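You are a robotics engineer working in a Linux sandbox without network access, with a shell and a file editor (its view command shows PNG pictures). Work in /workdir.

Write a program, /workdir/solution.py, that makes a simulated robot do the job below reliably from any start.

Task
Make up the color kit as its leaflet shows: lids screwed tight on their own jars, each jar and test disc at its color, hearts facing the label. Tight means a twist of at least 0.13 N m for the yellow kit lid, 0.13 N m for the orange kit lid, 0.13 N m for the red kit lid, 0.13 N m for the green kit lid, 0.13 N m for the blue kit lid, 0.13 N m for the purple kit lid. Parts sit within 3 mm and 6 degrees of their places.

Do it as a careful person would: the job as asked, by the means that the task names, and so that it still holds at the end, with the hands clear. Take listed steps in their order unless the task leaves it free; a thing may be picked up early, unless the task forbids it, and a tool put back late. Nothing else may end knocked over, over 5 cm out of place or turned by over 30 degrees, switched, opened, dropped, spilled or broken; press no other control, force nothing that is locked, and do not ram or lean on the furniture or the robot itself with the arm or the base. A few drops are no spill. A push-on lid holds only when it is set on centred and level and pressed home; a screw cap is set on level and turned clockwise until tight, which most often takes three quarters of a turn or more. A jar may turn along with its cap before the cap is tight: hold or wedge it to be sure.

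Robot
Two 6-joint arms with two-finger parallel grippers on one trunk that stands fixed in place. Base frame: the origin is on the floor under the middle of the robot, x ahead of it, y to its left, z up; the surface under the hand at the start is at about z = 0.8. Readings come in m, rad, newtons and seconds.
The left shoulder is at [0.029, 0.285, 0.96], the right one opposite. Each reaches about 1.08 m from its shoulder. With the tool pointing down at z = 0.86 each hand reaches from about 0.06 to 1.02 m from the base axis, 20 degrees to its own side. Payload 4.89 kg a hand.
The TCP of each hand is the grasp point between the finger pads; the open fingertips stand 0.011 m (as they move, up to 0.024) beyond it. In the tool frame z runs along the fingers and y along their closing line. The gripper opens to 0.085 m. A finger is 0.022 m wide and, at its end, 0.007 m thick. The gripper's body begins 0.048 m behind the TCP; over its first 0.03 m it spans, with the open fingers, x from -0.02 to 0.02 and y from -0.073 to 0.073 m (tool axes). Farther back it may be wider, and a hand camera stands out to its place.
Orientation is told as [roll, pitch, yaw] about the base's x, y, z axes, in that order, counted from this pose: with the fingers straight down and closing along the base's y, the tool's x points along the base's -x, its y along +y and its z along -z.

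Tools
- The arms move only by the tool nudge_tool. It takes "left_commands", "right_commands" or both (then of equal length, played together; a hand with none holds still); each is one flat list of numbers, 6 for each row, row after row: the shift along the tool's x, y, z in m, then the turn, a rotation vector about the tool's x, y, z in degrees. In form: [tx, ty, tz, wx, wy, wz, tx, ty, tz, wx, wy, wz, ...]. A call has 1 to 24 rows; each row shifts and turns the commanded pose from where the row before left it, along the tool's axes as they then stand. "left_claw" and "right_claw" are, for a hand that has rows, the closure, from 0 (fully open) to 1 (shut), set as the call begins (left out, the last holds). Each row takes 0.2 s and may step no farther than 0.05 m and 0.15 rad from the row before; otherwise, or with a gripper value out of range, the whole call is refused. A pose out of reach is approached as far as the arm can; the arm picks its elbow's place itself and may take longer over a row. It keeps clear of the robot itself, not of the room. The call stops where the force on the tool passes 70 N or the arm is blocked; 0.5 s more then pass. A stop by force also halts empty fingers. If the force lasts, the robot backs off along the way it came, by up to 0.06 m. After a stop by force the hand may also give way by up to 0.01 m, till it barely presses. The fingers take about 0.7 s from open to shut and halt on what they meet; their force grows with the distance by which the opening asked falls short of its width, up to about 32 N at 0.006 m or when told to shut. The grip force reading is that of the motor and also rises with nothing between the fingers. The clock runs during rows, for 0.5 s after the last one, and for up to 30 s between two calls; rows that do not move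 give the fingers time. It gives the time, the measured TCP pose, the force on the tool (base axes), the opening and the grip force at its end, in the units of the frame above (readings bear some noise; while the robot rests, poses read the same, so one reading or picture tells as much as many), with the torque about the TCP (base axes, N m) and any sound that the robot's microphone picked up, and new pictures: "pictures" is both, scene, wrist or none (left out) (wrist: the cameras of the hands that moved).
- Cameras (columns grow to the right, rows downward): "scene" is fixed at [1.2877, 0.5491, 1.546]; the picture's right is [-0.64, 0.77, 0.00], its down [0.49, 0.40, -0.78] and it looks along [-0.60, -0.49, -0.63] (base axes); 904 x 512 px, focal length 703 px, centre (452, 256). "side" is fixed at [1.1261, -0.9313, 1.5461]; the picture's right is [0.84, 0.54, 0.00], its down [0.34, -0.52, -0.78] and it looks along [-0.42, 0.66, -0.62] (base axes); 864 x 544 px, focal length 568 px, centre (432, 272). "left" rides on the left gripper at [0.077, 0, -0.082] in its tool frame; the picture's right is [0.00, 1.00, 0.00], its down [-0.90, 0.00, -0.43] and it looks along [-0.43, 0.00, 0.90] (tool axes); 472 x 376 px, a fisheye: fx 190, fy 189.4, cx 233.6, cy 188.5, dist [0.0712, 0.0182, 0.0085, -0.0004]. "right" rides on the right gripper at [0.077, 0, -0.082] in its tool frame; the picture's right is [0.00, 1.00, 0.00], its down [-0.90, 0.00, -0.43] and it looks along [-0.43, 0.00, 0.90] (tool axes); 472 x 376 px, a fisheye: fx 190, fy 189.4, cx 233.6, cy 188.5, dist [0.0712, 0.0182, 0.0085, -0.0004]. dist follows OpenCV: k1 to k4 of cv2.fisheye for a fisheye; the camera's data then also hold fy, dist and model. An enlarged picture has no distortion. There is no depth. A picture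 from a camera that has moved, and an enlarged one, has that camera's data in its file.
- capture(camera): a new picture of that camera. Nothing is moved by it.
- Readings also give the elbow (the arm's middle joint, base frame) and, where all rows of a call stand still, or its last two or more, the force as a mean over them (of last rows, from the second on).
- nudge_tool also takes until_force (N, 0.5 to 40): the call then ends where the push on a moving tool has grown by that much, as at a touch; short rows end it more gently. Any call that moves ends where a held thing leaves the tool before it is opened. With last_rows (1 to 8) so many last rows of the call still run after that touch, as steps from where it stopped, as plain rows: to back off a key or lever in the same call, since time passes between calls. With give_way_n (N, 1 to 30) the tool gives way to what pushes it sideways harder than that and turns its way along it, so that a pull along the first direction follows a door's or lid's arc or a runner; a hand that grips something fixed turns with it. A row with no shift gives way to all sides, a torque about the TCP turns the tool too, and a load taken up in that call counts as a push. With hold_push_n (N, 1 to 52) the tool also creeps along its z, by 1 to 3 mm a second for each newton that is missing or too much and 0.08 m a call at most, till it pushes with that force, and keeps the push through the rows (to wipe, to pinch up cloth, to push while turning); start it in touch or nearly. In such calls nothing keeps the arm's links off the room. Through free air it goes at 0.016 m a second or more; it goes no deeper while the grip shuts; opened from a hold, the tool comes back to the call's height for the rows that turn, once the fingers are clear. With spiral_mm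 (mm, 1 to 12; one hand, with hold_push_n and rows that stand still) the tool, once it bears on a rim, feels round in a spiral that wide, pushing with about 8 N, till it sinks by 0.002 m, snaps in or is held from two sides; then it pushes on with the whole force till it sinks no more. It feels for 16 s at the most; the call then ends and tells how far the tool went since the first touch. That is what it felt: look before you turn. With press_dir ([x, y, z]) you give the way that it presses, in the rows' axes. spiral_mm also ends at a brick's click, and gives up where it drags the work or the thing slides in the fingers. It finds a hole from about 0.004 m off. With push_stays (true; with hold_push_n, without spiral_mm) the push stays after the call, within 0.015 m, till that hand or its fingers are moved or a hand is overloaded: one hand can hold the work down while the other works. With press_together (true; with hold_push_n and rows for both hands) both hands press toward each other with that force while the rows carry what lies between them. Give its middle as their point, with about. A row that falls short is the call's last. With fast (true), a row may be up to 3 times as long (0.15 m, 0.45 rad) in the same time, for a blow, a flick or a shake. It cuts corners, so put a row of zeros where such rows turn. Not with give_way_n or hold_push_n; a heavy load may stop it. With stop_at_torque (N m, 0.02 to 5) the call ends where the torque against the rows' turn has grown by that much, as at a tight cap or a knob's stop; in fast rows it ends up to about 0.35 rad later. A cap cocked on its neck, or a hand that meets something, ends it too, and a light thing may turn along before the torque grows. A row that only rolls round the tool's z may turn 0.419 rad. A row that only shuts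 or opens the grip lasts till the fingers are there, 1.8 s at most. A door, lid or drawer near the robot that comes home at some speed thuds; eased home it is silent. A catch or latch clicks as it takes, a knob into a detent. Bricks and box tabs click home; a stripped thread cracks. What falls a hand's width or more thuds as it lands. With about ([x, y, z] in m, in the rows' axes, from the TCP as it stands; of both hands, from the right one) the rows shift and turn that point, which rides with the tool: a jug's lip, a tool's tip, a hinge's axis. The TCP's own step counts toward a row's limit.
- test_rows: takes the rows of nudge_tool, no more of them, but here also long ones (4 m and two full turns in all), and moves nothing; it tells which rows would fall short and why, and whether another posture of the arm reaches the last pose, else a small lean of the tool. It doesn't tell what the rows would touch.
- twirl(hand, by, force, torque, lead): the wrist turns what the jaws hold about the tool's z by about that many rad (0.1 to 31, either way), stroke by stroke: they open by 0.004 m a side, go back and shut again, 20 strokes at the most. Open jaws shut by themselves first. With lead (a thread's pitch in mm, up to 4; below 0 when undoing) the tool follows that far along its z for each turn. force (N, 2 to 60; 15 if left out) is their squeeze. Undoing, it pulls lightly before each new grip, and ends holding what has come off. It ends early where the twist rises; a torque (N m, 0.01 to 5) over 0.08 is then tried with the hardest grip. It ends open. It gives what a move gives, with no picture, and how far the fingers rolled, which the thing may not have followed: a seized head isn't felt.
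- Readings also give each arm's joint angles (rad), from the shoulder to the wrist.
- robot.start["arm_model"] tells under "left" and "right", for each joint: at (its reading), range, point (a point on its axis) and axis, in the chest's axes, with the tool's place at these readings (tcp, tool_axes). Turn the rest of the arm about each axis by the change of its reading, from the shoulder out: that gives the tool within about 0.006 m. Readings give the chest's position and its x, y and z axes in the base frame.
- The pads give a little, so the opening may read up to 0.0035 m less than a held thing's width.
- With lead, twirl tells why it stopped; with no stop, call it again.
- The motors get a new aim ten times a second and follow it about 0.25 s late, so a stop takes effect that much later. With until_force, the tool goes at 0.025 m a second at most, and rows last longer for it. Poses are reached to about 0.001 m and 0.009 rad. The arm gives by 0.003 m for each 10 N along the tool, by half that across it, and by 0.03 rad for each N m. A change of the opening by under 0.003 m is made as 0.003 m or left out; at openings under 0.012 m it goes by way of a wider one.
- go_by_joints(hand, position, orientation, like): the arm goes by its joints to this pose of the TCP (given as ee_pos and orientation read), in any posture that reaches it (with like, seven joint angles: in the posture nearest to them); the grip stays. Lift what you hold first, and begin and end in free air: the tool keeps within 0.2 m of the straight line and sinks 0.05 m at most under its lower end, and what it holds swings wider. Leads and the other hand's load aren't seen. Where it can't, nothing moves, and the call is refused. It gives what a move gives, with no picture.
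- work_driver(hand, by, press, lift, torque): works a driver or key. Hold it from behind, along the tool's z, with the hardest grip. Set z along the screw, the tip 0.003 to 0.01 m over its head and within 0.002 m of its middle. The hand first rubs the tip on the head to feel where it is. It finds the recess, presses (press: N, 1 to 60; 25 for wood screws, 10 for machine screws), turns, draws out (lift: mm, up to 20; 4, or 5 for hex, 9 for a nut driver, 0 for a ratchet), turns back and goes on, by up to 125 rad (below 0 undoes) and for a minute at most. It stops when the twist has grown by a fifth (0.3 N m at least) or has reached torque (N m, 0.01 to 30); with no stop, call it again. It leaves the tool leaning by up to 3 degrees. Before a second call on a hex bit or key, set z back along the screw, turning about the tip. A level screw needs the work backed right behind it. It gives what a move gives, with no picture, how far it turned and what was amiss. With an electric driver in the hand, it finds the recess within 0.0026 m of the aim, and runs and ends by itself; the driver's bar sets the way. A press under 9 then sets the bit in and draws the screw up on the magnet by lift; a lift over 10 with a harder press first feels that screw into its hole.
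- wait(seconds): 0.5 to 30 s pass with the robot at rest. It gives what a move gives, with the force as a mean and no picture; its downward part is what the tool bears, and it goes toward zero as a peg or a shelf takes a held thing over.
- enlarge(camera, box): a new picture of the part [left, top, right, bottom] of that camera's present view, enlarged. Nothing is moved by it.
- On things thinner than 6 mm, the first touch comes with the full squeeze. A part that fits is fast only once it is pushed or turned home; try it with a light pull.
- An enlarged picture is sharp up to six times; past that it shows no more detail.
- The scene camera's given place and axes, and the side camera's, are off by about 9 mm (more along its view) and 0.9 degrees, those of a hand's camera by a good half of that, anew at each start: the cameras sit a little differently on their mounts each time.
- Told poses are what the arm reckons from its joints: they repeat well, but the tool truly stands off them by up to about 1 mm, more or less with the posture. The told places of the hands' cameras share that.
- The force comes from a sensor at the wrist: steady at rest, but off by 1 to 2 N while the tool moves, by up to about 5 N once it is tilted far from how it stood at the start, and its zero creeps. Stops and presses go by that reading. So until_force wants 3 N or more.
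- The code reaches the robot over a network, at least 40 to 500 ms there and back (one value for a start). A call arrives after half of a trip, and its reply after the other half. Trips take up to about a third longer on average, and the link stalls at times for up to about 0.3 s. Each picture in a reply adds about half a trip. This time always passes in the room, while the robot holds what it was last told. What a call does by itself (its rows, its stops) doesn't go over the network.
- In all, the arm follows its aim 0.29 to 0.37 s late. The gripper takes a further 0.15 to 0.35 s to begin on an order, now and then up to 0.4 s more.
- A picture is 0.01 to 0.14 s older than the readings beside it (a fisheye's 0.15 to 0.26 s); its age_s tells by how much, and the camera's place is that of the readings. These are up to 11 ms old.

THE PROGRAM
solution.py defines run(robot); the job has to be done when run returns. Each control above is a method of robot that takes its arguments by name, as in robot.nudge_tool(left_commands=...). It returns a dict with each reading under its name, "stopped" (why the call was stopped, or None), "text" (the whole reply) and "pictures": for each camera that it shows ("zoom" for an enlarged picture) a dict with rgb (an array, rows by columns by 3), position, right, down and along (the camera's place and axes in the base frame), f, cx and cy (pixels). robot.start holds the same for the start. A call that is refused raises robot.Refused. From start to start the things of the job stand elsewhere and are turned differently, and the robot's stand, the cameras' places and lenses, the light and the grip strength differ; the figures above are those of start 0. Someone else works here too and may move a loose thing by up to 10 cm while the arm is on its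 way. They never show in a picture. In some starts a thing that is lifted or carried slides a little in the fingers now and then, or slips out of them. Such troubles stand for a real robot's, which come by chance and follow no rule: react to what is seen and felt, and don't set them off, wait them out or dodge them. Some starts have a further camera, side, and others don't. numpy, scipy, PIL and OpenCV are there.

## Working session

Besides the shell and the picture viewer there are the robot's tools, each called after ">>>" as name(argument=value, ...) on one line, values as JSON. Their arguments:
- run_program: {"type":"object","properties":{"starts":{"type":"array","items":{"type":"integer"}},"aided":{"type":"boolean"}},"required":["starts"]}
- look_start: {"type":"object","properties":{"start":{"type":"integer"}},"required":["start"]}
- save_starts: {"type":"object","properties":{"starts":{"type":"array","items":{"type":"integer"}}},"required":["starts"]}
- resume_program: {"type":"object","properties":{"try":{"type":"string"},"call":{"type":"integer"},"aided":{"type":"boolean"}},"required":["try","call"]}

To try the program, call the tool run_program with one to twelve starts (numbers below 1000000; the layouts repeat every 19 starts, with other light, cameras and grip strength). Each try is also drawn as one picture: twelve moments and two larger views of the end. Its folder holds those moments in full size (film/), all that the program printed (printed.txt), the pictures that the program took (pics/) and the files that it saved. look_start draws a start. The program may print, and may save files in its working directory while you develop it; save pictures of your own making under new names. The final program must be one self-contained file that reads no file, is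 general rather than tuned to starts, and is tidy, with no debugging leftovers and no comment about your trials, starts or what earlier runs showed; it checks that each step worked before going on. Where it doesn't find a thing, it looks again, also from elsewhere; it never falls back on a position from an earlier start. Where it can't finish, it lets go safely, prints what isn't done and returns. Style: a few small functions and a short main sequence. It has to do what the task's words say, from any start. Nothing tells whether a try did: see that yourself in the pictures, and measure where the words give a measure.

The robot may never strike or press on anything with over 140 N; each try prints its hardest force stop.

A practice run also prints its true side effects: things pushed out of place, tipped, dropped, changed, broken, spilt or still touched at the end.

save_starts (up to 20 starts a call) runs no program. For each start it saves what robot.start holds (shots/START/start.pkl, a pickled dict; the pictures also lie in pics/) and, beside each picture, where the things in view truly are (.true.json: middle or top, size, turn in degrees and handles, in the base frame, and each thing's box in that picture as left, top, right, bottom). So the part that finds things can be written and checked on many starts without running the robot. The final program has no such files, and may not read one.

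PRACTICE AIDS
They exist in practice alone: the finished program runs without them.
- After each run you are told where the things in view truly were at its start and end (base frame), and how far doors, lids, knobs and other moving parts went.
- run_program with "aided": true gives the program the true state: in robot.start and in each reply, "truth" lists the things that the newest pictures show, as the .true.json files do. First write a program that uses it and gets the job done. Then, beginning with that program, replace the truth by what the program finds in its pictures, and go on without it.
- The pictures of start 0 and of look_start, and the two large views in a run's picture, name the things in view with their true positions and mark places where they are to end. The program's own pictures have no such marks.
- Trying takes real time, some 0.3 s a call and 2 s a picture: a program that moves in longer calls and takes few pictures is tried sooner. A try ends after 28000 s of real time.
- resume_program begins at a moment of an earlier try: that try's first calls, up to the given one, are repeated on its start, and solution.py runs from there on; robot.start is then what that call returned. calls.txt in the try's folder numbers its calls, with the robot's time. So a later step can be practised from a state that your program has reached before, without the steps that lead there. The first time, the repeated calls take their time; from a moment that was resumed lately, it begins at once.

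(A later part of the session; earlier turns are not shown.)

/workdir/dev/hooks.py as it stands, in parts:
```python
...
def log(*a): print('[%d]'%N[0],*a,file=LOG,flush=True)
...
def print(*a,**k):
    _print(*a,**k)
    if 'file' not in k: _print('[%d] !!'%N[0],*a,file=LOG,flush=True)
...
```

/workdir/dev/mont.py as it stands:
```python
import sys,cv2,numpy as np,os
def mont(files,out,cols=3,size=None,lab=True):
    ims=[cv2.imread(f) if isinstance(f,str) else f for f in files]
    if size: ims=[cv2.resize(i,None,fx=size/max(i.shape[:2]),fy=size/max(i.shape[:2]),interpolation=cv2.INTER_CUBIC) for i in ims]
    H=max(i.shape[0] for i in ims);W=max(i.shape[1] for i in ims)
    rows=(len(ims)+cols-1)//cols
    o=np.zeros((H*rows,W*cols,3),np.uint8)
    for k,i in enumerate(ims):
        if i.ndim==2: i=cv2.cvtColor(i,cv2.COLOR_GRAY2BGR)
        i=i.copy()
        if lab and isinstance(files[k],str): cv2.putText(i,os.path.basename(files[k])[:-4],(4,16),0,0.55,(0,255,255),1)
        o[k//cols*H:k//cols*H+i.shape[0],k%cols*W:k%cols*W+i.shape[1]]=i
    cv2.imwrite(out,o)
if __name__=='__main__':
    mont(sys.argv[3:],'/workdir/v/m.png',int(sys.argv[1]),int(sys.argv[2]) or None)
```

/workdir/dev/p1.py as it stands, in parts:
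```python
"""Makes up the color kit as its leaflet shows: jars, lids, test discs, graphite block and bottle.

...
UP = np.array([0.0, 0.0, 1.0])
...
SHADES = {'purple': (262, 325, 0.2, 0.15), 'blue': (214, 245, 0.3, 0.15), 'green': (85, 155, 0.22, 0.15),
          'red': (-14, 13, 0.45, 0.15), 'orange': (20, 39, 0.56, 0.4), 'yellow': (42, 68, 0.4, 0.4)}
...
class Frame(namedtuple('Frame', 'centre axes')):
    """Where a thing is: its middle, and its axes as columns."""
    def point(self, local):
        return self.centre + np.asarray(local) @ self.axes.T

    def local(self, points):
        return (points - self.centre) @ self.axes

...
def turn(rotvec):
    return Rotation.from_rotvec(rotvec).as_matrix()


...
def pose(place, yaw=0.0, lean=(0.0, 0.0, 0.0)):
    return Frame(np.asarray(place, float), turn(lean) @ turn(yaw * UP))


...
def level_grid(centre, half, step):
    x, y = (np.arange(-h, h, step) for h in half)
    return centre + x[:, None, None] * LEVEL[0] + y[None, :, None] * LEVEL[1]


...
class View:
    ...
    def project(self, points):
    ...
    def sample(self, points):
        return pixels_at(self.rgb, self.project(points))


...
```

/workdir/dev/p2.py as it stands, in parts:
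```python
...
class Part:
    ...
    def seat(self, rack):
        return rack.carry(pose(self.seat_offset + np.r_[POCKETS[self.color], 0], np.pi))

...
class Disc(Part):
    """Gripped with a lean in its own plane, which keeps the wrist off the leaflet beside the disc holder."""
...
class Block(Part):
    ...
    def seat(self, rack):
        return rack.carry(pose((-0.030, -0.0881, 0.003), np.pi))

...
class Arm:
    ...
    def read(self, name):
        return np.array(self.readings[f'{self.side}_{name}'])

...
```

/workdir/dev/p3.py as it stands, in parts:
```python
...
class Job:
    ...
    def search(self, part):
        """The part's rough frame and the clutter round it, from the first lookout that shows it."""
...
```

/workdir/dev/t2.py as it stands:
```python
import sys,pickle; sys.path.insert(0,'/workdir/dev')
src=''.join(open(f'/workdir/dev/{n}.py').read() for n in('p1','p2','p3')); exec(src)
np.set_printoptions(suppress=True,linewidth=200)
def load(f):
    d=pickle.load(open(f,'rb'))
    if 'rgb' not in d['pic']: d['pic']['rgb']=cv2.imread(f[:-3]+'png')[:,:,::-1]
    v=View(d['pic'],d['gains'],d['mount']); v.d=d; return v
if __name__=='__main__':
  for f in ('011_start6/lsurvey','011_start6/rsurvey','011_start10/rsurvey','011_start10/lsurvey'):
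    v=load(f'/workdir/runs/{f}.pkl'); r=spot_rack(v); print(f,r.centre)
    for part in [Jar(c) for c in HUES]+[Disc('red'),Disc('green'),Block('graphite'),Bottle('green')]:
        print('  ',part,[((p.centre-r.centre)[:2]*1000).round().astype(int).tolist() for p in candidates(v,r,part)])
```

View /workdir/v/m.png

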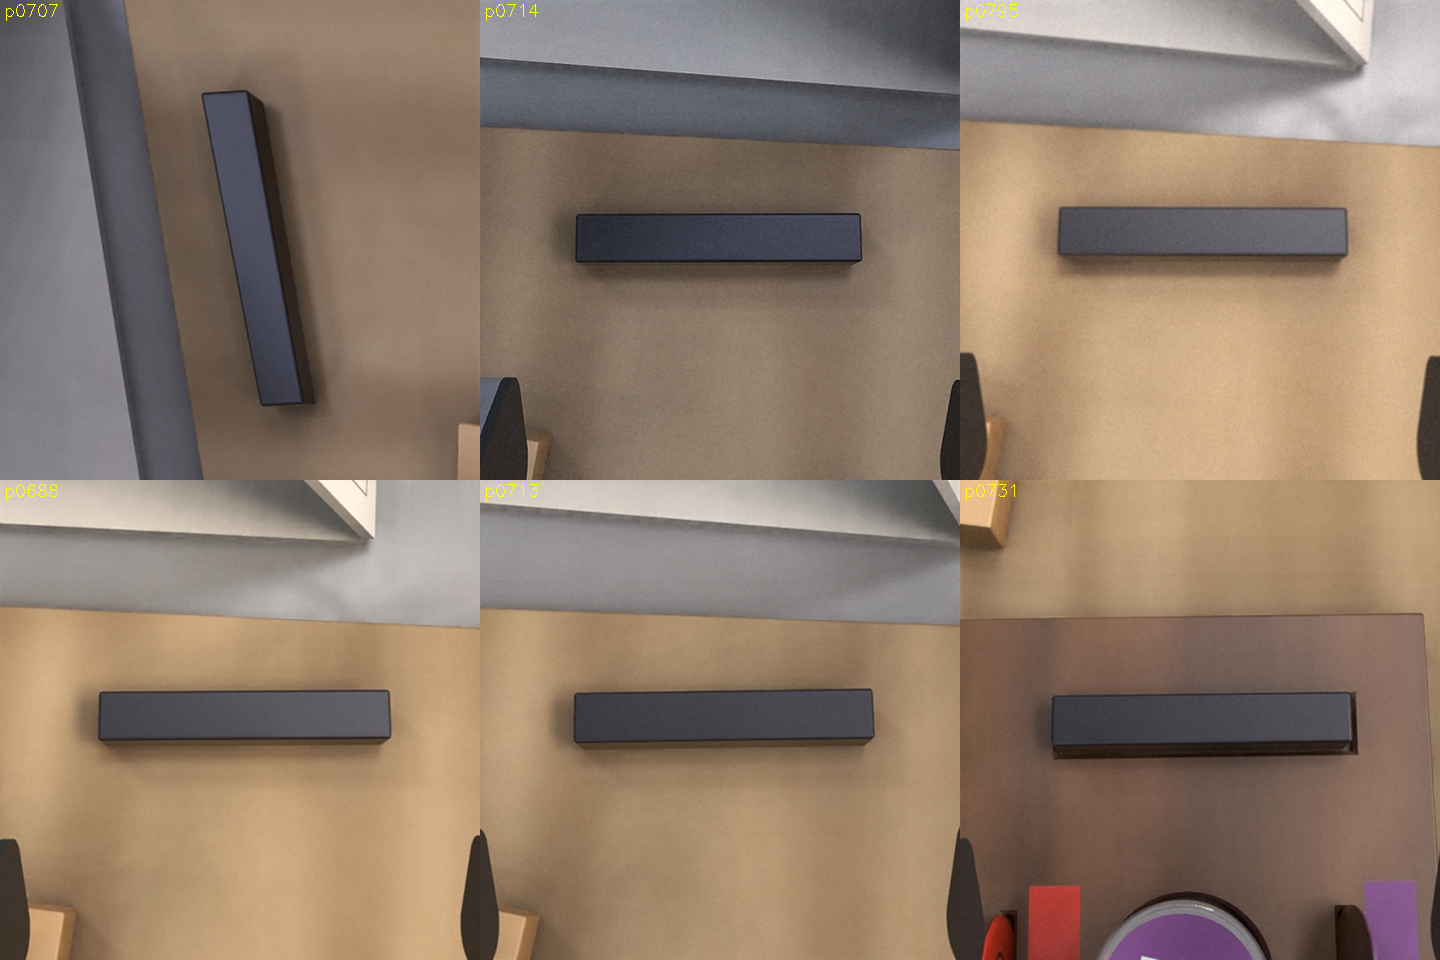

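```bash
cd /workdir/dev; cat > t20.py <<'E'
from t2 import *
import glob,re
R='/workdir/runs/'
def tr(v,n): return ([t for t in v.d['readings'].get('truth',[]) if t['name']==n]+[None])[0]
def sights(run,kind):
    """(file,part,score,line)"""
    part=None; out=[]; L=open(R+run+'/log.txt').read().split('\n')
    for i,l in enumerate(L):
        m=re.match(r'\[(\d+)\] == (\w+ \w+)',l)
        if m: part=m[2]
        m=re.match(r'\[(\d+)\]   sight ([-\d.]+)',l)
        if m:
            p=part; n=re.search(r'seated (\w+ \w+)',L[i+1])
            if n: p=n[1]
            if p and kind in p: out.append((R+run+'/p%04d.pkl'%int(m[1]),p,float(m[2]),l,bool(n)))
    return out
RUNS=[r.split('/')[-1] for r in sorted(glob.glob(R+'019_*'))]
if __name__=='__main__':
  for run in RUNS:
    for f,p,s,l,se in sights(run,'block')[:3]:
        v=load(f); t=tr(v,'graphite block')
        if not t: continue
        fr=pose(t['centre'],np.radians(t['yaw']+90)); rgb=v.sample(fr.point(level_grid(0.006*UP,(0.028,0.003),0.001)))
        hsv=cv2.cvtColor(rgb,cv2.COLOR_RGB2HSV).reshape(-1,3)
        print(run[4:],f[-8:-4],s,'rgb',np.median(rgb.reshape(-1,3),0).round(2),'v',np.percentile(hsv[:,2],[5,95]).round(2),'sv',np.percentile(hsv[:,2]*hsv[:,1],[5,95]).round(2),'r-b',np.percentile(rgb[...,0]-rgb[...,2],[5,95]).round(2))
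E
python3 t20.py
```

```text
start21 0723 1.2 rgb [0.33 0.33 0.36] v [0.31 0.37] sv [0.02 0.03] r-b [-0.03 -0.02]
start21 0730 1.1 rgb [0.22 0.22 0.23] v [0.2  0.25] sv [0.01 0.02] r-b [-0.02 -0.01]
start21 0749 1.1 rgb [0.24 0.24 0.25] v [0.22 0.28] sv [0.01 0.02] r-b [-0.02 -0.01]
start22 0721 1.0 rgb [0.36 0.36 0.39] v [0.38 0.4 ] sv [0.03 0.03] r-b [-0.03 -0.03]
start22 0722 0.0 rgb [0. 0. 0.] v [0. 0.] sv [0. 0.] r-b [0. 0.]
start22 0728 1.6 rgb [0.27 0.26 0.29] v [0.26 0.31] sv [0.01 0.03] r-b [-0.02 -0.01]
start24 0701 1.3 rgb [0.16 0.16 0.17] v [0.16 0.19] sv [0.01 0.02] r-b [-0.02 -0.01]
start24 0702 0.2 rgb [0. 0. 0.] v [0. 0.] sv [0. 0.] r-b [0. 0.]
start24 0705 1.5 rgb [0.17 0.17 0.18] v [0.17 0.2 ] sv [0.01 0.02] r-b [-0.02 -0.01]
start26 0707 1.1 rgb [0.31 0.31 0.34] v [0.27 0.36] sv [0.02 0.04] r-b [-0.04 -0.02]
start26 0714 0.8 rgb [0.25 0.25 0.28] v [0.2  0.32] sv [0.02 0.04] r-b [-0.04 -0.01]
start26 0721 1.0 rgb [0.33 0.33 0.36] v [0.29 0.38] sv [0.03 0.04] r-b [-0.04 -0.02]
start27 0788 1.6 rgb [0.24 0.24 0.25] v [0.24 0.26] sv [0.01 0.02] r-b [-0.02 -0.01]
start27 0795 0.6 rgb [0.38 0.38 0.4 ] v [0.33 0.44] sv [0.01 0.03] r-b [-0.02 -0.  ]
start27 0803 1.5 rgb [0.24 0.23 0.25] v [0.24 0.26] sv [0.01 0.02] r-b [-0.02 -0.01]
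start28 0689 1.6 rgb [0.24 0.23 0.25] v [0.24 0.26] sv [0.01 0.02] r-b [-0.02 -0.01]
start28 0690 0.2 rgb [0. 0. 0.] v [0. 0.] sv [0. 0.] r-b [0. 0.]
start28 0693 1.0 rgb [0.28 0.28 0.3 ] v [0.26 0.33] sv [0.02 0.02] r-b [-0.02 -0.01]
start30 0775 1.1 rgb [0.31 0.31 0.33] v [0.32 0.33] sv [0.01 0.02] r-b [-0.02 -0.01]
start30 0782 1.1 rgb [0.27 0.26 0.28] v [0.24 0.32] sv [0.01 0.02] r-b [-0.02 -0.01]
start30 0800 1.2 rgb [0.23 0.23 0.24] v [0.2  0.27] sv [0.01 0.02] r-b [-0.01 -0.01]
start31 0685 1.5 rgb [0.24 0.24 0.27] v [0.26 0.28] sv [0.02 0.03] r-b [-0.03 -0.02]
start31 0688 0.8 rgb [0.33 0.33 0.36] v [0.31 0.4 ] sv [0.02 0.03] r-b [-0.03 -0.02]
start31 0694 1.6 rgb [0.25 0.25 0.28] v [0.27 0.3 ] sv [0.02 0.03] r-b [-0.03 -0.02]
start34 0773 1.1 rgb [0.3  0.3  0.33] v [0.32 0.33] sv [0.02 0.03] r-b [-0.03 -0.02]
start34 0780 1.1 rgb [0.25 0.25 0.28] v [0.23 0.32] sv [0.02 0.04] r-b [-0.04 -0.02]
start34 0799 1.1 rgb [0.24 0.25 0.27] v [0.23 0.3 ] sv [0.02 0.04] r-b [-0.04 -0.02]
start35 0710 1.6 rgb [0.23 0.23 0.25] v [0.24 0.26] sv [0.01 0.03] r-b [-0.03 -0.01]
start35 0713 1.1 rgb [0.27 0.26 0.29] v [0.26 0.31] sv [0.02 0.03] r-b [-0.03 -0.02]
start35 0731 0.8 rgb [0.28 0.28 0.3 ] v [0.26 0.34] sv [0.02 0.03] r-b [-0.03 -0.02]
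start36 0695 0.1 rgb [0. 0. 0.] v [0. 0.] sv [0. 0.] r-b [0. 0.]
start36 0701 1.4 rgb [0.24 0.24 0.26] v [0.23 0.28] sv [0.01 0.03] r-b [-0.03 -0.01]
start36 0704 1.4 rgb [0.23 0.23 0.24] v [0.23 0.26] sv [0.01 0.02] r-b [-0.02 -0.01]
start42 0702 1.6 rgb [0.17 0.17 0.17] v [0.16 0.2 ] sv [0.   0.01] r-b [-0.01  0.01]
start42 0703 0.5 rgb [0. 0. 0.] v [0. 0.] sv [0. 0.] r-b [0. 0.]
start42 0706 1.4 rgb [0.14 0.14 0.14] v [0.12 0.16] sv [0.   0.01] r-b [-0.01  0.01]
```

```bash
cd /workdir/runs; echo 42; awk '/== blue lid/{c++} c==1' 019_start42/log.txt | head -42 | cut -c1-170; echo 22; grep -n -B4 -A1 'disc: not in its' 019_start22/log.txt 019_start27/log.txt -h | grep -v rack | cut -c1-170
```

```text
42
[236] == blue lid clock 361.2 real 1151
[245]   sight 1.9 [374.2, 313.5, 812.7] y-62.2 t0.5  
[248]   sight 1.8 [371.9, 314.9, 812.4] y177.5 t0.1  
[250]     l [4] [371.8, 314.3, 831.5] y60.0 t0.2 F [-0.6, 0.9, 0.4] Tz 0.02 w 0.0532  
[251]     l [] [371.8, 314.3, 831.7] y60.0 t0.2 F [-0.9, 0.7, 0.2] Tz 0.02 w 0.038  
[252]   grasp left [371.9, 314.9, 831.5] y60.0 t0.1 reach 0.35
[255]   rack_stands True
[256]   sight 1.4 [475.2, 79.9, 892.1] y-177.5 t1.2  
[257]     l [4] [475.4, 79.5, 867.2] y2.4 t0.9 F [-0.7, 0.4, -0.3] Tz 0.01 w 0.038 row 16 (): F by as much as was asked; th 
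[258]     l [8] [475.9, 79.4, 864.8] y2.4 t0.8 F [-1.1, 0.5, 9.1] Tz 0.01 w 0.038  
[258]   insert True
[259]     l [] [475.9, 79.4, 865.0] y2.4 t0.9 F [-0.8, 1.0, -0.2] Tz 0.01 w 0.0467  
[262]   rack [501.6, 53.1, 821.0] y3.5 t0.0 ([0.502, 0.053, 0.813], -87.0)
[264]   sight 1.6 [476.3, 80.5, 843.9] y179.3 t8.1  
[264]   seated blue lid False None
[264] !! blue lid: not on its jar
[265]     l [] [429.9, 79.4, 927.7] y-0.0 t0.3 F [-0.4, 0.3, -0.4] Tz 0.0 w 0.0528  
[267]   rack [501.7, 52.6, 821.0] y3.4 t0.0 ([0.502, 0.053, 0.813], -87.0)
[269]   sight 1.7 [476.3, 80.5, 843.6] y179.5 t8.6  
[269]   seated blue lid False None
[273]   sight 1.0 [483.0, 68.0, 813.9] y112.3 t23.6  
[276]   sight 0.9 [476.2, 51.7, 809.9] y84.7 t24.6  
[279]   sight 0.9 [492.8, 115.6, 809.1] y-118.0 t4.9  
[283]   sight 0.9 [472.3, 105.3, 809.2] y-82.6 t2.4  
[283] !! blue lid: not found
[284]     l [] [582.1, -157.8, 1099.5] y-0.2 t0.3 F [-0.9, 0.7, -0.1] Tz 0.01 w 0.0528  
[287]   rack [501.5, 52.8, 821.0] y3.5 t0.0 ([0.502, 0.053, 0.813], -87.0)
[289]   sight 1.7 [476.2, 80.6, 843.8] y179.2 t8.6  
[289]   seated blue lid False None
[293]   sight 1.0 [483.5, 68.7, 813.9] y111.3 t21.6  
[296]   sight 0.2 [481.9, 77.9, 814.2] y-151.3 t11.1  
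[296] !! blue lid: gone from where it was seen
[297]     l [] [438.5, 68.5, 899.6] y0.2 t0.2 F [-0.6, 0.5, -0.1] Tz 0.0 w 0.0528  
[298] == green lid clock 442.7 real 1370
[302]   sight 1.8 [409.9, 230.2, 813.3] y-55.3 t0.3  
[305]   sight 1.7 [407.8, 230.8, 812.2] y178.2 t0.3  
[307]     l [4] [407.0, 230.6, 832.1] y60.0 t0.2 F [-0.7, 0.1, -0.4] Tz 0.01 w 0.0528  
[308]     l [] [407.0, 230.6, 832.0] y60.0 t0.2 F [-0.5, 0.2, -0.2] Tz 0.01 w 0.0376  
[309]   grasp left [407.7, 230.9, 831.4] y60.0 t0.3 reach 0.42
[312]   rack_stands True
[313]   sight 1.6 [471.6, 135.1, 890.8] y-178.2 t0.2  
[314]     l [4] [471.2, 134.7, 863.2] y3.2 t0.3 F [-0.5, 0.5, 0.3] Tz 0.02 w 0.0376 row 19 (): F by as much as was asked; th 
22
314-[540]     l [] [530.3, -53.5, 857.6] y86.9 t34.0 F [-1.3, -0.6, 1.1] Tz 0.11 w 0.0108  
316-[545]   sight 0.6 [529.4, -70.8, 827.3] y172.7 t0.0 roll -0.0 lean 0.0 ('true', [528.0, -70.0, 827.0], -93.0, 27)
317-[545]   seated purple disc False None
318:[545] !! purple disc: not in its place
319-[546]     l [] [483.9, -66.2, 912.6] y-3.1 t0.3 F [0.1, 0.0, 0.3] Tz -0.01 w 0.0143  
--
483-[820]   seated green disc True [1.3 1.4 0.8]
485-[825]   sight 0.5 [538.5, 43.5, 827.1] y172.0 t0.1 roll -0.0 lean -0.1 ('true', [537.0, 44.0, 827.0], -93.0, 34)
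486-[825]   seated green disc False None
487:[825] !! green disc: not in its place
488-[826]     l [] [494.2, 47.3, 912.8] y-3.4 t0.1 F [-0.8, 0.1, 0.3] Tz 0.01 w 0.014  
--
491-[831]   seated green disc True [-0.2  1.5 -1.3]
493-[836]   sight 0.5 [539.4, 43.9, 826.6] y172.3 t0.0 roll -0.0 lean -0.0 ('true', [537.0, 44.0, 827.0], -93.0, 34)
494-[836]   seated green disc False None
495:[836] !! green disc: not in its place
496-[837]     l [] [494.8, 46.6, 911.6] y-3.8 t0.2 F [-0.7, -0.6, -0.3] Tz 0.01 w 0.0135  
--
367-[673]     l [] [717.4, -19.7, 852.3] y85.6 t33.0 F [1.1, 1.1, -2.0] Tz -0.13 w 0.0109  
369-[678]   sight 0.5 [717.8, -36.6, 825.2] y175.7 t0.3 roll -0.0 lean 0.3 ('true', [716.0, -35.0, 827.0], -93.0, 24)
370-[678]   seated red disc False None
371:[678] !! red disc: not in its place
372-[679]     l [] [673.6, -31.3, 912.3] y-4.1 t0.3 F [1.0, -0.5, -0.1] Tz 0.01 w 0.014  
--
484-[890]   seated red disc True [-0.8  1.6 -0.3]
486-[895]   sight 0.4 [717.3, -36.2, 825.8] y175.6 t0.2 roll 0.0 lean 0.2 ('true', [716.0, -35.0, 827.0], -92.0, 24)
487-[895]   seated red disc False None
488:[895] !! red disc: not in its place
489-[896]     l [] [673.6, -32.1, 912.3] y-4.0 t0.2 F [0.2, 0.1, -0.5] Tz 0.02 w 0.0137  
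```

```bash
cd /workdir/runs; awk '/== purple disc/{c++} c==1' 019_start22/log.txt | head -24 | cut -c1-170;  awk '/== red disc/{c++} c==1' 019_start27/log.txt | head -24 | cut -c1-170; for s in 21 22 24 26 27 28 30 31 34 35 36 42; do echo -n "$s: "; grep -B1 'seated .* disc' 019_start$s/log.txt | grep sight | tail -6 | sed -E 's/.*sight ([-0-9.]+) .* roll ([-0-9.]+) .*, ([-0-9.]+)\)/\1:\3/' | tr '\n' ' '; echo; done
```

```text
[515] == purple disc clock 964.3 real 3520
[523]   sight 2.0 [599.8, -262.0, 826.7] y177.5 t6.0 roll 0.9 lean -6.0 ('true', [598.0, -262.0, 826.0], -92.0, 6)
[526]   sight 1.9 [603.5, -265.9, 822.7] y174.4 t6.1 roll 1.1 lean -6.0 ('true', [598.0, -262.0, 826.0], -92.0, 6)
[528]     l [4] [603.2, -250.3, 847.1] y84.3 t34.9 F [-1.2, -0.2, 0.4] Tz 0.1 w 0.0143  
[529]     l [] [603.3, -250.2, 847.2] y84.4 t34.9 F [-1.3, -0.2, 0.5] Tz 0.17 w 0.0016  
[530]   grasp left [603.4, -250.7, 846.2] y84.4 t35.0 reach 0.77
[533]   rack_stands False
[536]   rack [592.3, -43.5, 821.0] y-3.0 t0.0 ([0.591, -0.043, 0.813], -93.0)
[538]     l [4] [530.6, -53.5, 857.9] y87.1 t34.0 F [-1.9, -0.5, 1.3] Tz 0.16 w 0.0016 row 16 (): F by as much as was asked; th 
[539]     l [8] [530.4, -53.6, 857.7] y86.9 t34.0 F [-3.1, -0.7, 8.2] Tz 0.1 w 0.0016  
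[539]   insert True
[540]     l [] [530.3, -53.5, 857.6] y86.9 t34.0 F [-1.3, -0.6, 1.1] Tz 0.11 w 0.0108  
[543]   rack [592.5, -43.7, 821.0] y-3.0 t0.0 ([0.591, -0.044, 0.813], -93.0)
[545]   sight 0.6 [529.4, -70.8, 827.3] y172.7 t0.0 roll -0.0 lean 0.0 ('true', [528.0, -70.0, 827.0], -93.0, 27)
[545]   seated purple disc False None
[545] !! purple disc: not in its place
[546]     l [] [483.9, -66.2, 912.6] y-3.1 t0.3 F [0.1, 0.0, 0.3] Tz -0.01 w 0.0143  
[549]   rack [592.4, -43.4, 821.0] y-3.0 t0.0 ([0.591, -0.044, 0.813], -93.0)
[551]   sight 0.6 [529.4, -70.6, 827.3] y173.4 t3.4 roll -3.4 lean -0.2 ('true', [528.0, -70.0, 827.0], -93.0, 27)
[551]   seated purple disc True [-0.6  2.5  0.3]
[554]   rack [592.5, -43.4, 821.0] y-3.1 t0.0 ([0.591, -0.044, 0.813], -93.0)
[556]   sight 0.7 [529.7, -70.6, 827.1] y173.6 t3.9 roll -3.8 lean -0.8 ('true', [528.0, -70.0, 827.0], -93.0, 27)
[556]   seated purple disc True [-0.7  2.5  0.1]
[556] == blue disc clock 1032.0 real 3735
[645] == red disc clock 1083.6 real 3722
[652]   sight 1.8 [720.7, -169.3, 825.6] y176.5 t6.2 roll 1.7 lean -5.9 ('true', [719.0, -169.0, 826.0], -94.0, 6)
[653]   sight 0.4 [849.1, -283.1, 827.2] y178.1 t0.0 roll 0.0 lean -0.0 ('true', [719.0, -169.0, 826.0], -94.0, 6)
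[658]   rack [701.1, -5.9, 821.0] y-4.4 t0.0 ([0.701, -0.005, 0.813], -94.0)
[660]   sight 1.7 [724.4, -174.9, 822.6] y172.6 t6.3 roll 2.1 lean -5.9 ('true', [719.0, -169.0, 826.0], -94.0, 6)
[662]     l [4] [724.8, -159.6, 846.5] y82.4 t34.9 F [0.2, 0.8, -1.1] Tz -0.08 w 0.014  
[663]     l [] [724.9, -159.5, 846.5] y82.4 t34.9 F [0.6, 1.7, -2.3] Tz -0.04 w 0.0016  
[664]   grasp left [724.8, -159.7, 846.1] y82.6 t35.0 reach 0.82
[667]   rack_stands False
[670]   rack [701.3, -5.3, 821.0] y-4.4 t0.0 ([0.701, -0.005, 0.813], -94.0)
[672]     l [4] [717.1, -20.2, 852.1] y85.6 t33.0 F [1.1, 0.1, -1.9] Tz -0.13 w 0.0016 row 20 (): F by as much as was asked; th 
[672]   insert True
[673]     l [] [717.4, -19.7, 852.3] y85.6 t33.0 F [1.1, 1.1, -2.0] Tz -0.13 w 0.0109  
[676]   rack [703.4, -5.7, 821.0] y-4.0 t0.0 ([0.702, -0.005, 0.813], -94.0)
[678]   sight 0.5 [717.8, -36.6, 825.2] y175.7 t0.3 roll -0.0 lean 0.3 ('true', [716.0, -35.0, 827.0], -93.0, 24)
[678]   seated red disc False None
[678] !! red disc: not in its place
[679]     l [] [673.6, -31.3, 912.3] y-4.1 t0.3 F [1.0, -0.5, -0.1] Tz 0.01 w 0.014  
[682]   rack [702.9, -6.2, 821.0] y-4.1 t0.0 ([0.702, -0.005, 0.813], -94.0)
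[684]   sight 0.6 [718.0, -36.7, 826.8] y174.8 t7.7 roll -4.5 lean 6.3 ('true', [716.0, -35.0, 827.0], -93.0, 24)
[684]   seated red disc True [-0.3  1.4 -0.2]
[687]   rack [702.7, -6.1, 821.0] y-4.1 t0.0 ([0.702, -0.005, 0.813], -94.0)
[689]   sight 0.6 [718.1, -36.6, 826.4] y175.0 t7.9 roll -4.6 lean 6.4 ('true', [716.0, -35.0, 827.0], -93.0, 24)
[689]   seated red disc True [-0.6  1.3 -0.6]
21: 1.3:13 1.4:9 1.1:13 0.7:12 1.1:12 1.8:7 
22: 0.7:31 1.5:11 0.5:34 1.2:11 1.5:12 1.5:2 
24: 0.9:11 1.4:11 0.9:11 1.2:6 1.2:11 1.2:11 
26: 1.2:12 1.3:5 1.1:7 0.8:11 0.9:3 1.0:3 
27: 0.7:13 0.8:24 0.8:12 0.6:24 1.0:11 1.2:13 
28: 1.4:11 1.7:8 1.1:13 1.1:5 1.7:6 2.0:5 
30: 0.8:25 1.8:12 1.3:12 0.6:34 1.4:6 1.8:14 
31: 1.0:6 1.7:11 1.1:5 1.0:9 1.4:11 1.4:11 
34: 1.3:9 1.9:8 1.2:8 1.1:1 1.4:6 1.7:5 
35: 1.1:13 1.8:4 0.9:13 1.1:6 1.4:5 1.0:33 
36: 1.0:13 1.5:13 0.9:13 0.7:13 1.0:13 1.2:7 
42: 0.9:12 1.7:13 1.1:10 1.1:13 1.1:13 1.3:12 
```

```bash
cd /workdir; python3 dev/mont.py 4 380 runs/019_start22/p0545.png runs/019_start22/p0825.png runs/019_start27/p0678.png runs/019_start27/p0895.png runs/019_start42/p0256.png runs/019_start42/p0264.png runs/019_start42/p0273.png runs/019_start42/p0296.png
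```

```text
(no output)
```

View /workdir/v/m.png

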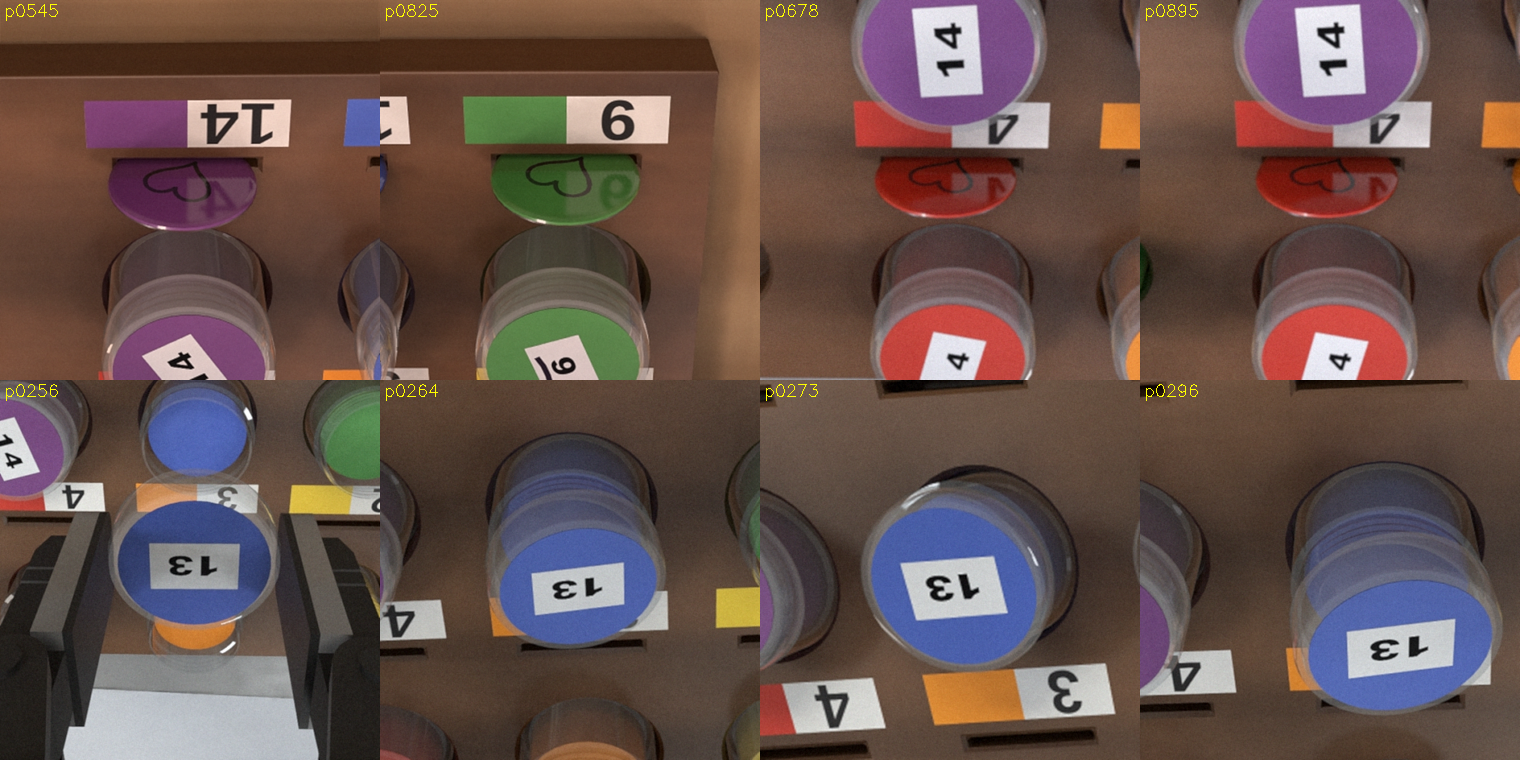

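```bash
cd /workdir/dev; cat > t21.py <<'E'
from t20 import *
for run in RUNS:
    S=sights(run,'disc'); print(run)
    L=open(R+run+'/log.txt').read()
    for c in SHADES:
        s=[x for x in S if x[1]==c+' disc']; k=[i for i,x in enumerate(s) if x[4]][0]
        f=s[k-1]; v=load(f[0]); t=tr(v,c+' test disc')
        m=re.search(r'sight \S+ \[(.*?)\] y(\S+) t\S+ roll (\S+) lean (\S+)',f[3]); e=np.array(eval(m[1]))-1000*np.array(t['centre']) if t else 0
        n=int(f[0][-8:-4]); seg=L[L.index(f[3]):L.index(s[k][3])]
        hz=re.findall(r'[lr] \[\S*\] \[(.*?)\] y(\S+) t(\S+) F \[(.*?)\]',seg)[-2]
        out=[]
        for x in (s[k],s[-1]):
            v2=load(x[0]); t2=tr(v2,c+' test disc'); rk=Frame(*v2.d['rack']); m2=re.search(r'roll (\S+) lean (\S+)',x[3])
            out.append('%s tilt %s fit r%s l%s'%((Disc(c).seat(rk).local(np.array(t2['centre']))*1000).round(1),t2.get('tilt'),m2[1],m2[2]) if t2 else '')
        print('  %-6s %s err %s dyaw %.0f | z %s | %s | tilt %s'%(c,v.d['side'][0],np.round(e),float(m[2])-t['yaw']-270,hz[0].split(',')[2],out[0],out[1].split('tilt')[-1].split()[0] if out[1] else ''))
    if run.endswith('28'): break
E
python3 t21.py; python3 - <<'E'
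import json,glob
f=sorted(glob.glob('/workdir/shots/0/**/*.true.json',recursive=True))[0]
T=json.load(open(f)); T=T if isinstance(T,list) else T.get('things',T)
for t in T:
    if 'disc' in t['name'] and ('red' in t['name'] or 'holder' in t['name']) or 'rack' in t['name']: print(t)
E
```

```text
019_start21
  purple l err [ 6. -4. -4.] dyaw -3 | z  856.5 | [ 0.3 -1.3 -0. ] tilt 12 fit r8.1 l-2.2 | tilt 13
  blue   l err [ 4. -4. -3.] dyaw -2 | z  856.0 | [ 0.3 -2.  -0. ] tilt 6 fit r0.2 l0.4 | tilt 9
  green  l err [ 5. -4. -3.] dyaw -3 | z  855.9 | [-0.   0.1 -0. ] tilt 14 fit r-9.8 l-3.9 | tilt 13
  red    l err [ 5. -4. -4.] dyaw -3 | z  848.5 | [ 1.4  1.  -0. ] tilt 12 fit r-7.1 l5.8 | tilt 12
  orange l err [ 4. -4. -1.] dyaw -2 | z  858.8 | [ 2.3  0.9 -0. ] tilt 12 fit r-7.6 l4.5 | tilt 12
  yellow l err [ 4. -4. -3.] dyaw -2 | z  857.8 | [-0.1 -0.9 -0. ] tilt 7 fit r0.1 l-0.7 | tilt 7
019_start22
  purple l err [ 6. -4. -3.] dyaw -4 | z  857.7 | [ 1.1  1.6 -0. ] tilt 27 fit r-0.0 l0.0 | tilt 31
  blue   l err [ 5. -3. -3.] dyaw -3 | z  850.7 | [ 1.3 -1.2 -0. ] tilt 11 fit r-8.6 l0.7 | tilt 11
  green  l err [ 5. -4. -3.] dyaw -4 | z  855.2 | [ 0.3 -0.5 -0. ] tilt 32 fit r-0.1 l-0.2 | tilt 34
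  red    l err [ 3. -2. -1.] dyaw -2 | z  850.9 | [ 1.1 -1.3 -0. ] tilt 8 fit r0.3 l3.8 | tilt 11
  orange l err [ 5. -4. -2.] dyaw -3 | z  849.1 | [ 2.6 -1.5 -0. ] tilt 4 fit r-1.7 l3.9 | tilt 12
  yellow l err [ 2. -1.  1.] dyaw -2 | z  860.6 | [ 2.1 -1.4 -0. ] tilt 5 fit r1.8 l5.3 | tilt 2
019_start24
  purple l err [ 4. -4. -3.] dyaw -3 | z  849.5 | [-0.1 -0.6 -0. ] tilt 13 fit r-0.1 l-0.1 | tilt 11
  blue   l err [ 3. -3. -2.] dyaw -2 | z  849.3 | [-1.5  0.3 -0. ] tilt 12 fit r-8.7 l-2.7 | tilt 11
  green  l err [ 3. -3. -2.] dyaw -1 | z  850.4 | [ 0.5  1.7 -0. ] tilt 9 fit r-0.1 l0.2 | tilt 11
  red    l err [ 2. -3. -1.] dyaw -2 | z  850.4 | [-0.4 -1.8 -0. ] tilt 5 fit r-0.5 l3.5 | tilt 6
  orange l err [ 2. -3. -2.] dyaw -2 | z  849.9 | [ 0.6 -0.6 -0. ] tilt 12 fit r-9.0 l3.1 | tilt 11
  yellow l err [ 1. -1.  0.] dyaw -1 | z  851.3 | [-0.4 -0.7 -0. ] tilt 11 fit r0.2 l0.2 | tilt 11
019_start26
  purple l err [ 4. -3. -4.] dyaw -3 | z  849.5 | [-0.5 -0.3 -0. ] tilt 12 fit r-5.5 l2.9 | tilt 12
  blue   r err [ 3. -3. -2.] dyaw -2 | z  853.7 | [ 0.7 -0.6 -0. ] tilt 4 fit r0.1 l0.1 | tilt 5
  green  r err [ 3. -2. -2.] dyaw -3 | z  912.5 | [-0.5 -1.8 -0. ] tilt 7 fit r0.0 l0.1 | tilt 7
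  red    r err [ 4. -3. -3.] dyaw -3 | z  849.7 | [ 0.6  1.8 -0. ] tilt 11 fit r-5.1 l2.9 | tilt 11
  orange r err [ 1. -1.  1.] dyaw -2 | z  852.7 | [ 0.8 -0.7 -0. ] tilt 3 fit r0.1 l0.3 | tilt 3
  yellow r err [ 1. -2.  0.] dyaw -0 | z  910.9 | [ 0.5 -0.3 -0. ] tilt 1 fit r0.1 l0.3 | tilt 3
019_start27
  purple l err [ 6. -5. -4.] dyaw -3 | z  849.4 | [ 1.9 -1.4 -0. ] tilt 13 fit r-1.1 l7.8 | tilt 13
  blue   l err [ 5. -6. -3.] dyaw -3 | z  851.6 | [ 2.2  0.5 -0. ] tilt 23 fit r-0.1 l0.2 | tilt 24
  green  l err [ 4. -6. -3.] dyaw -3 | z  853.2 | [ 1.9 -0.5 -0. ] tilt 12 fit r-7.9 l3.4 | tilt 12
  red    l err [ 5. -6. -3.] dyaw -3 | z  852.1 | [ 2.3  0.3 -0. ] tilt 24 fit r-0.0 l0.3 | tilt 24
  orange r err [0. 0. 2.] dyaw -2 | z  854.4 | [-0.4 -0.6 -0. ] tilt 11 fit r0.1 l0.1 | tilt 11
  yellow l err [ 4. -5. -2.] dyaw -1 | z  850.8 | [ 1.1 -1.1 -0. ] tilt 13 fit r-10.9 l0.7 | tilt 13
019_start28
  purple l err [ 5. -4. -4.] dyaw -3 | z  846.8 | [-0.3  1.  -0. ] tilt 11 fit r-8.5 l0.5 | tilt 11
  blue   l err [ 3. -4. -3.] dyaw -2 | z  848.5 | [ 0.7 -1.3 -0. ] tilt 4 fit r0.0 l0.8 | tilt 8
  green  l err [ 4. -4. -3.] dyaw -4 | z  849.8 | [ 0.1 -1.1 -0. ] tilt 12 fit r-8.5 l4.8 | tilt 13
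  red    l err [ 2. -3. -2.] dyaw -2 | z  849.0 | [-0.6 -1.5 -0. ] tilt 5 fit r0.1 l0.2 | tilt 5
  orange l err [ 2. -2. -1.] dyaw -1 | z  850.3 | [-1.9 -1.6 -0. ] tilt 6 fit r-0.1 l-0.6 | tilt 6
  yellow l err [ 2. -3. -2.] dyaw -1 | z  849.9 | [-2.1 -1.2 -0. ] tilt 5 fit r0.0 l-0.6 | tilt 5
{'name': 'color kit rack', 'centre': [0.627, 0.05, 0.813], 'size': [0.232, 0.17, 0.015], 'yaw': -90.0, 'tilt': 0, 'foot_top_z': [0.806, 0.821], 'box': [124, 145, 229, 216]}
{'name': 'red test disc', 'centre': [0.638, -0.123, 0.826], 'size': [0.032, 0.002, 0.032], 'yaw': -90.0, 'tilt': 3, 'foot_top_z': [0.81, 0.842], 'box': [107, 188, 118, 194]}
```

```bash
cd /workdir/dev; cat > t22.py <<'E'
from t20 import *
from mont import mont
def draw(im,v,outline,f,col,k=1):
    for _,rows in outline:
        for p in v.project(f.point(rows[:,:3])): cv2.circle(im,tuple(int(q) for q in ((p+0.5)*k-0.5)*16),16,col,-1,cv2.LINE_AA,4)
def closeups(runs=RUNS):
    for run in runs:
        S=sights(run,'disc')
        for c in SHADES:
            s=[x for x in S if x[1]==c+' disc']; k=[i for i,x in enumerate(s) if x[4]][0]
            yield run,c,s[k-1],s[k],s[-1]
def parse(l):
    m=re.search(r'sight \S+ \[(.*?)\] y(\S+) t\S+ roll (\S+) lean (\S+)',l); y=np.radians(float(m[2]))
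    return pose(np.array(eval(m[1]))/1000,y,turn(y*UP)@np.radians([float(m[3]),float(m[4]),0]))
if __name__=='__main__':
  ims=[]
  for run,c,a,b,_ in closeups(['019_start22','019_start27']):
    if c not in('purple','green','yellow'): continue
    v=load(a[0]); t=tr(v,c+' test disc'); y=np.radians(t['yaw']+270)
    T=pose(t['centre'],y,turn(y*UP)@np.radians([0,-6,0]))
    im=cv2.resize((v.rgb[:,:,::-1]*255).astype(np.uint8),None,fx=2,fy=2,interpolation=cv2.INTER_CUBIC)
    draw(im,v,Disc.outline,T,(255,255,0),2); draw(im,v,Disc.outline,parse(a[3]),(0,255,255),2)
    u=(v.project(T.centre)*2).astype(int); ims.append(im[u[1]-250:u[1]+250,u[0]-250:u[0]+250]); print(v.rgb.shape,v.eye.centre-T.centre)
  mont(ims,'/workdir/v/m.png',3,500)
E
python3 t22.py
```

```text
(472, 472, 3) [-0.11701667  0.09326058  0.13652755]
(472, 472, 3) [-0.11010017  0.100586    0.13752531]
(472, 472, 3) [-0.1004372   0.11109196  0.13707341]
(472, 472, 3) [-0.12323051  0.10133205  0.14011545]
(472, 472, 3) [-0.11903373  0.10534295  0.14107666]
(472, 472, 3) [-0.11033252  0.11343838  0.13992207]
```

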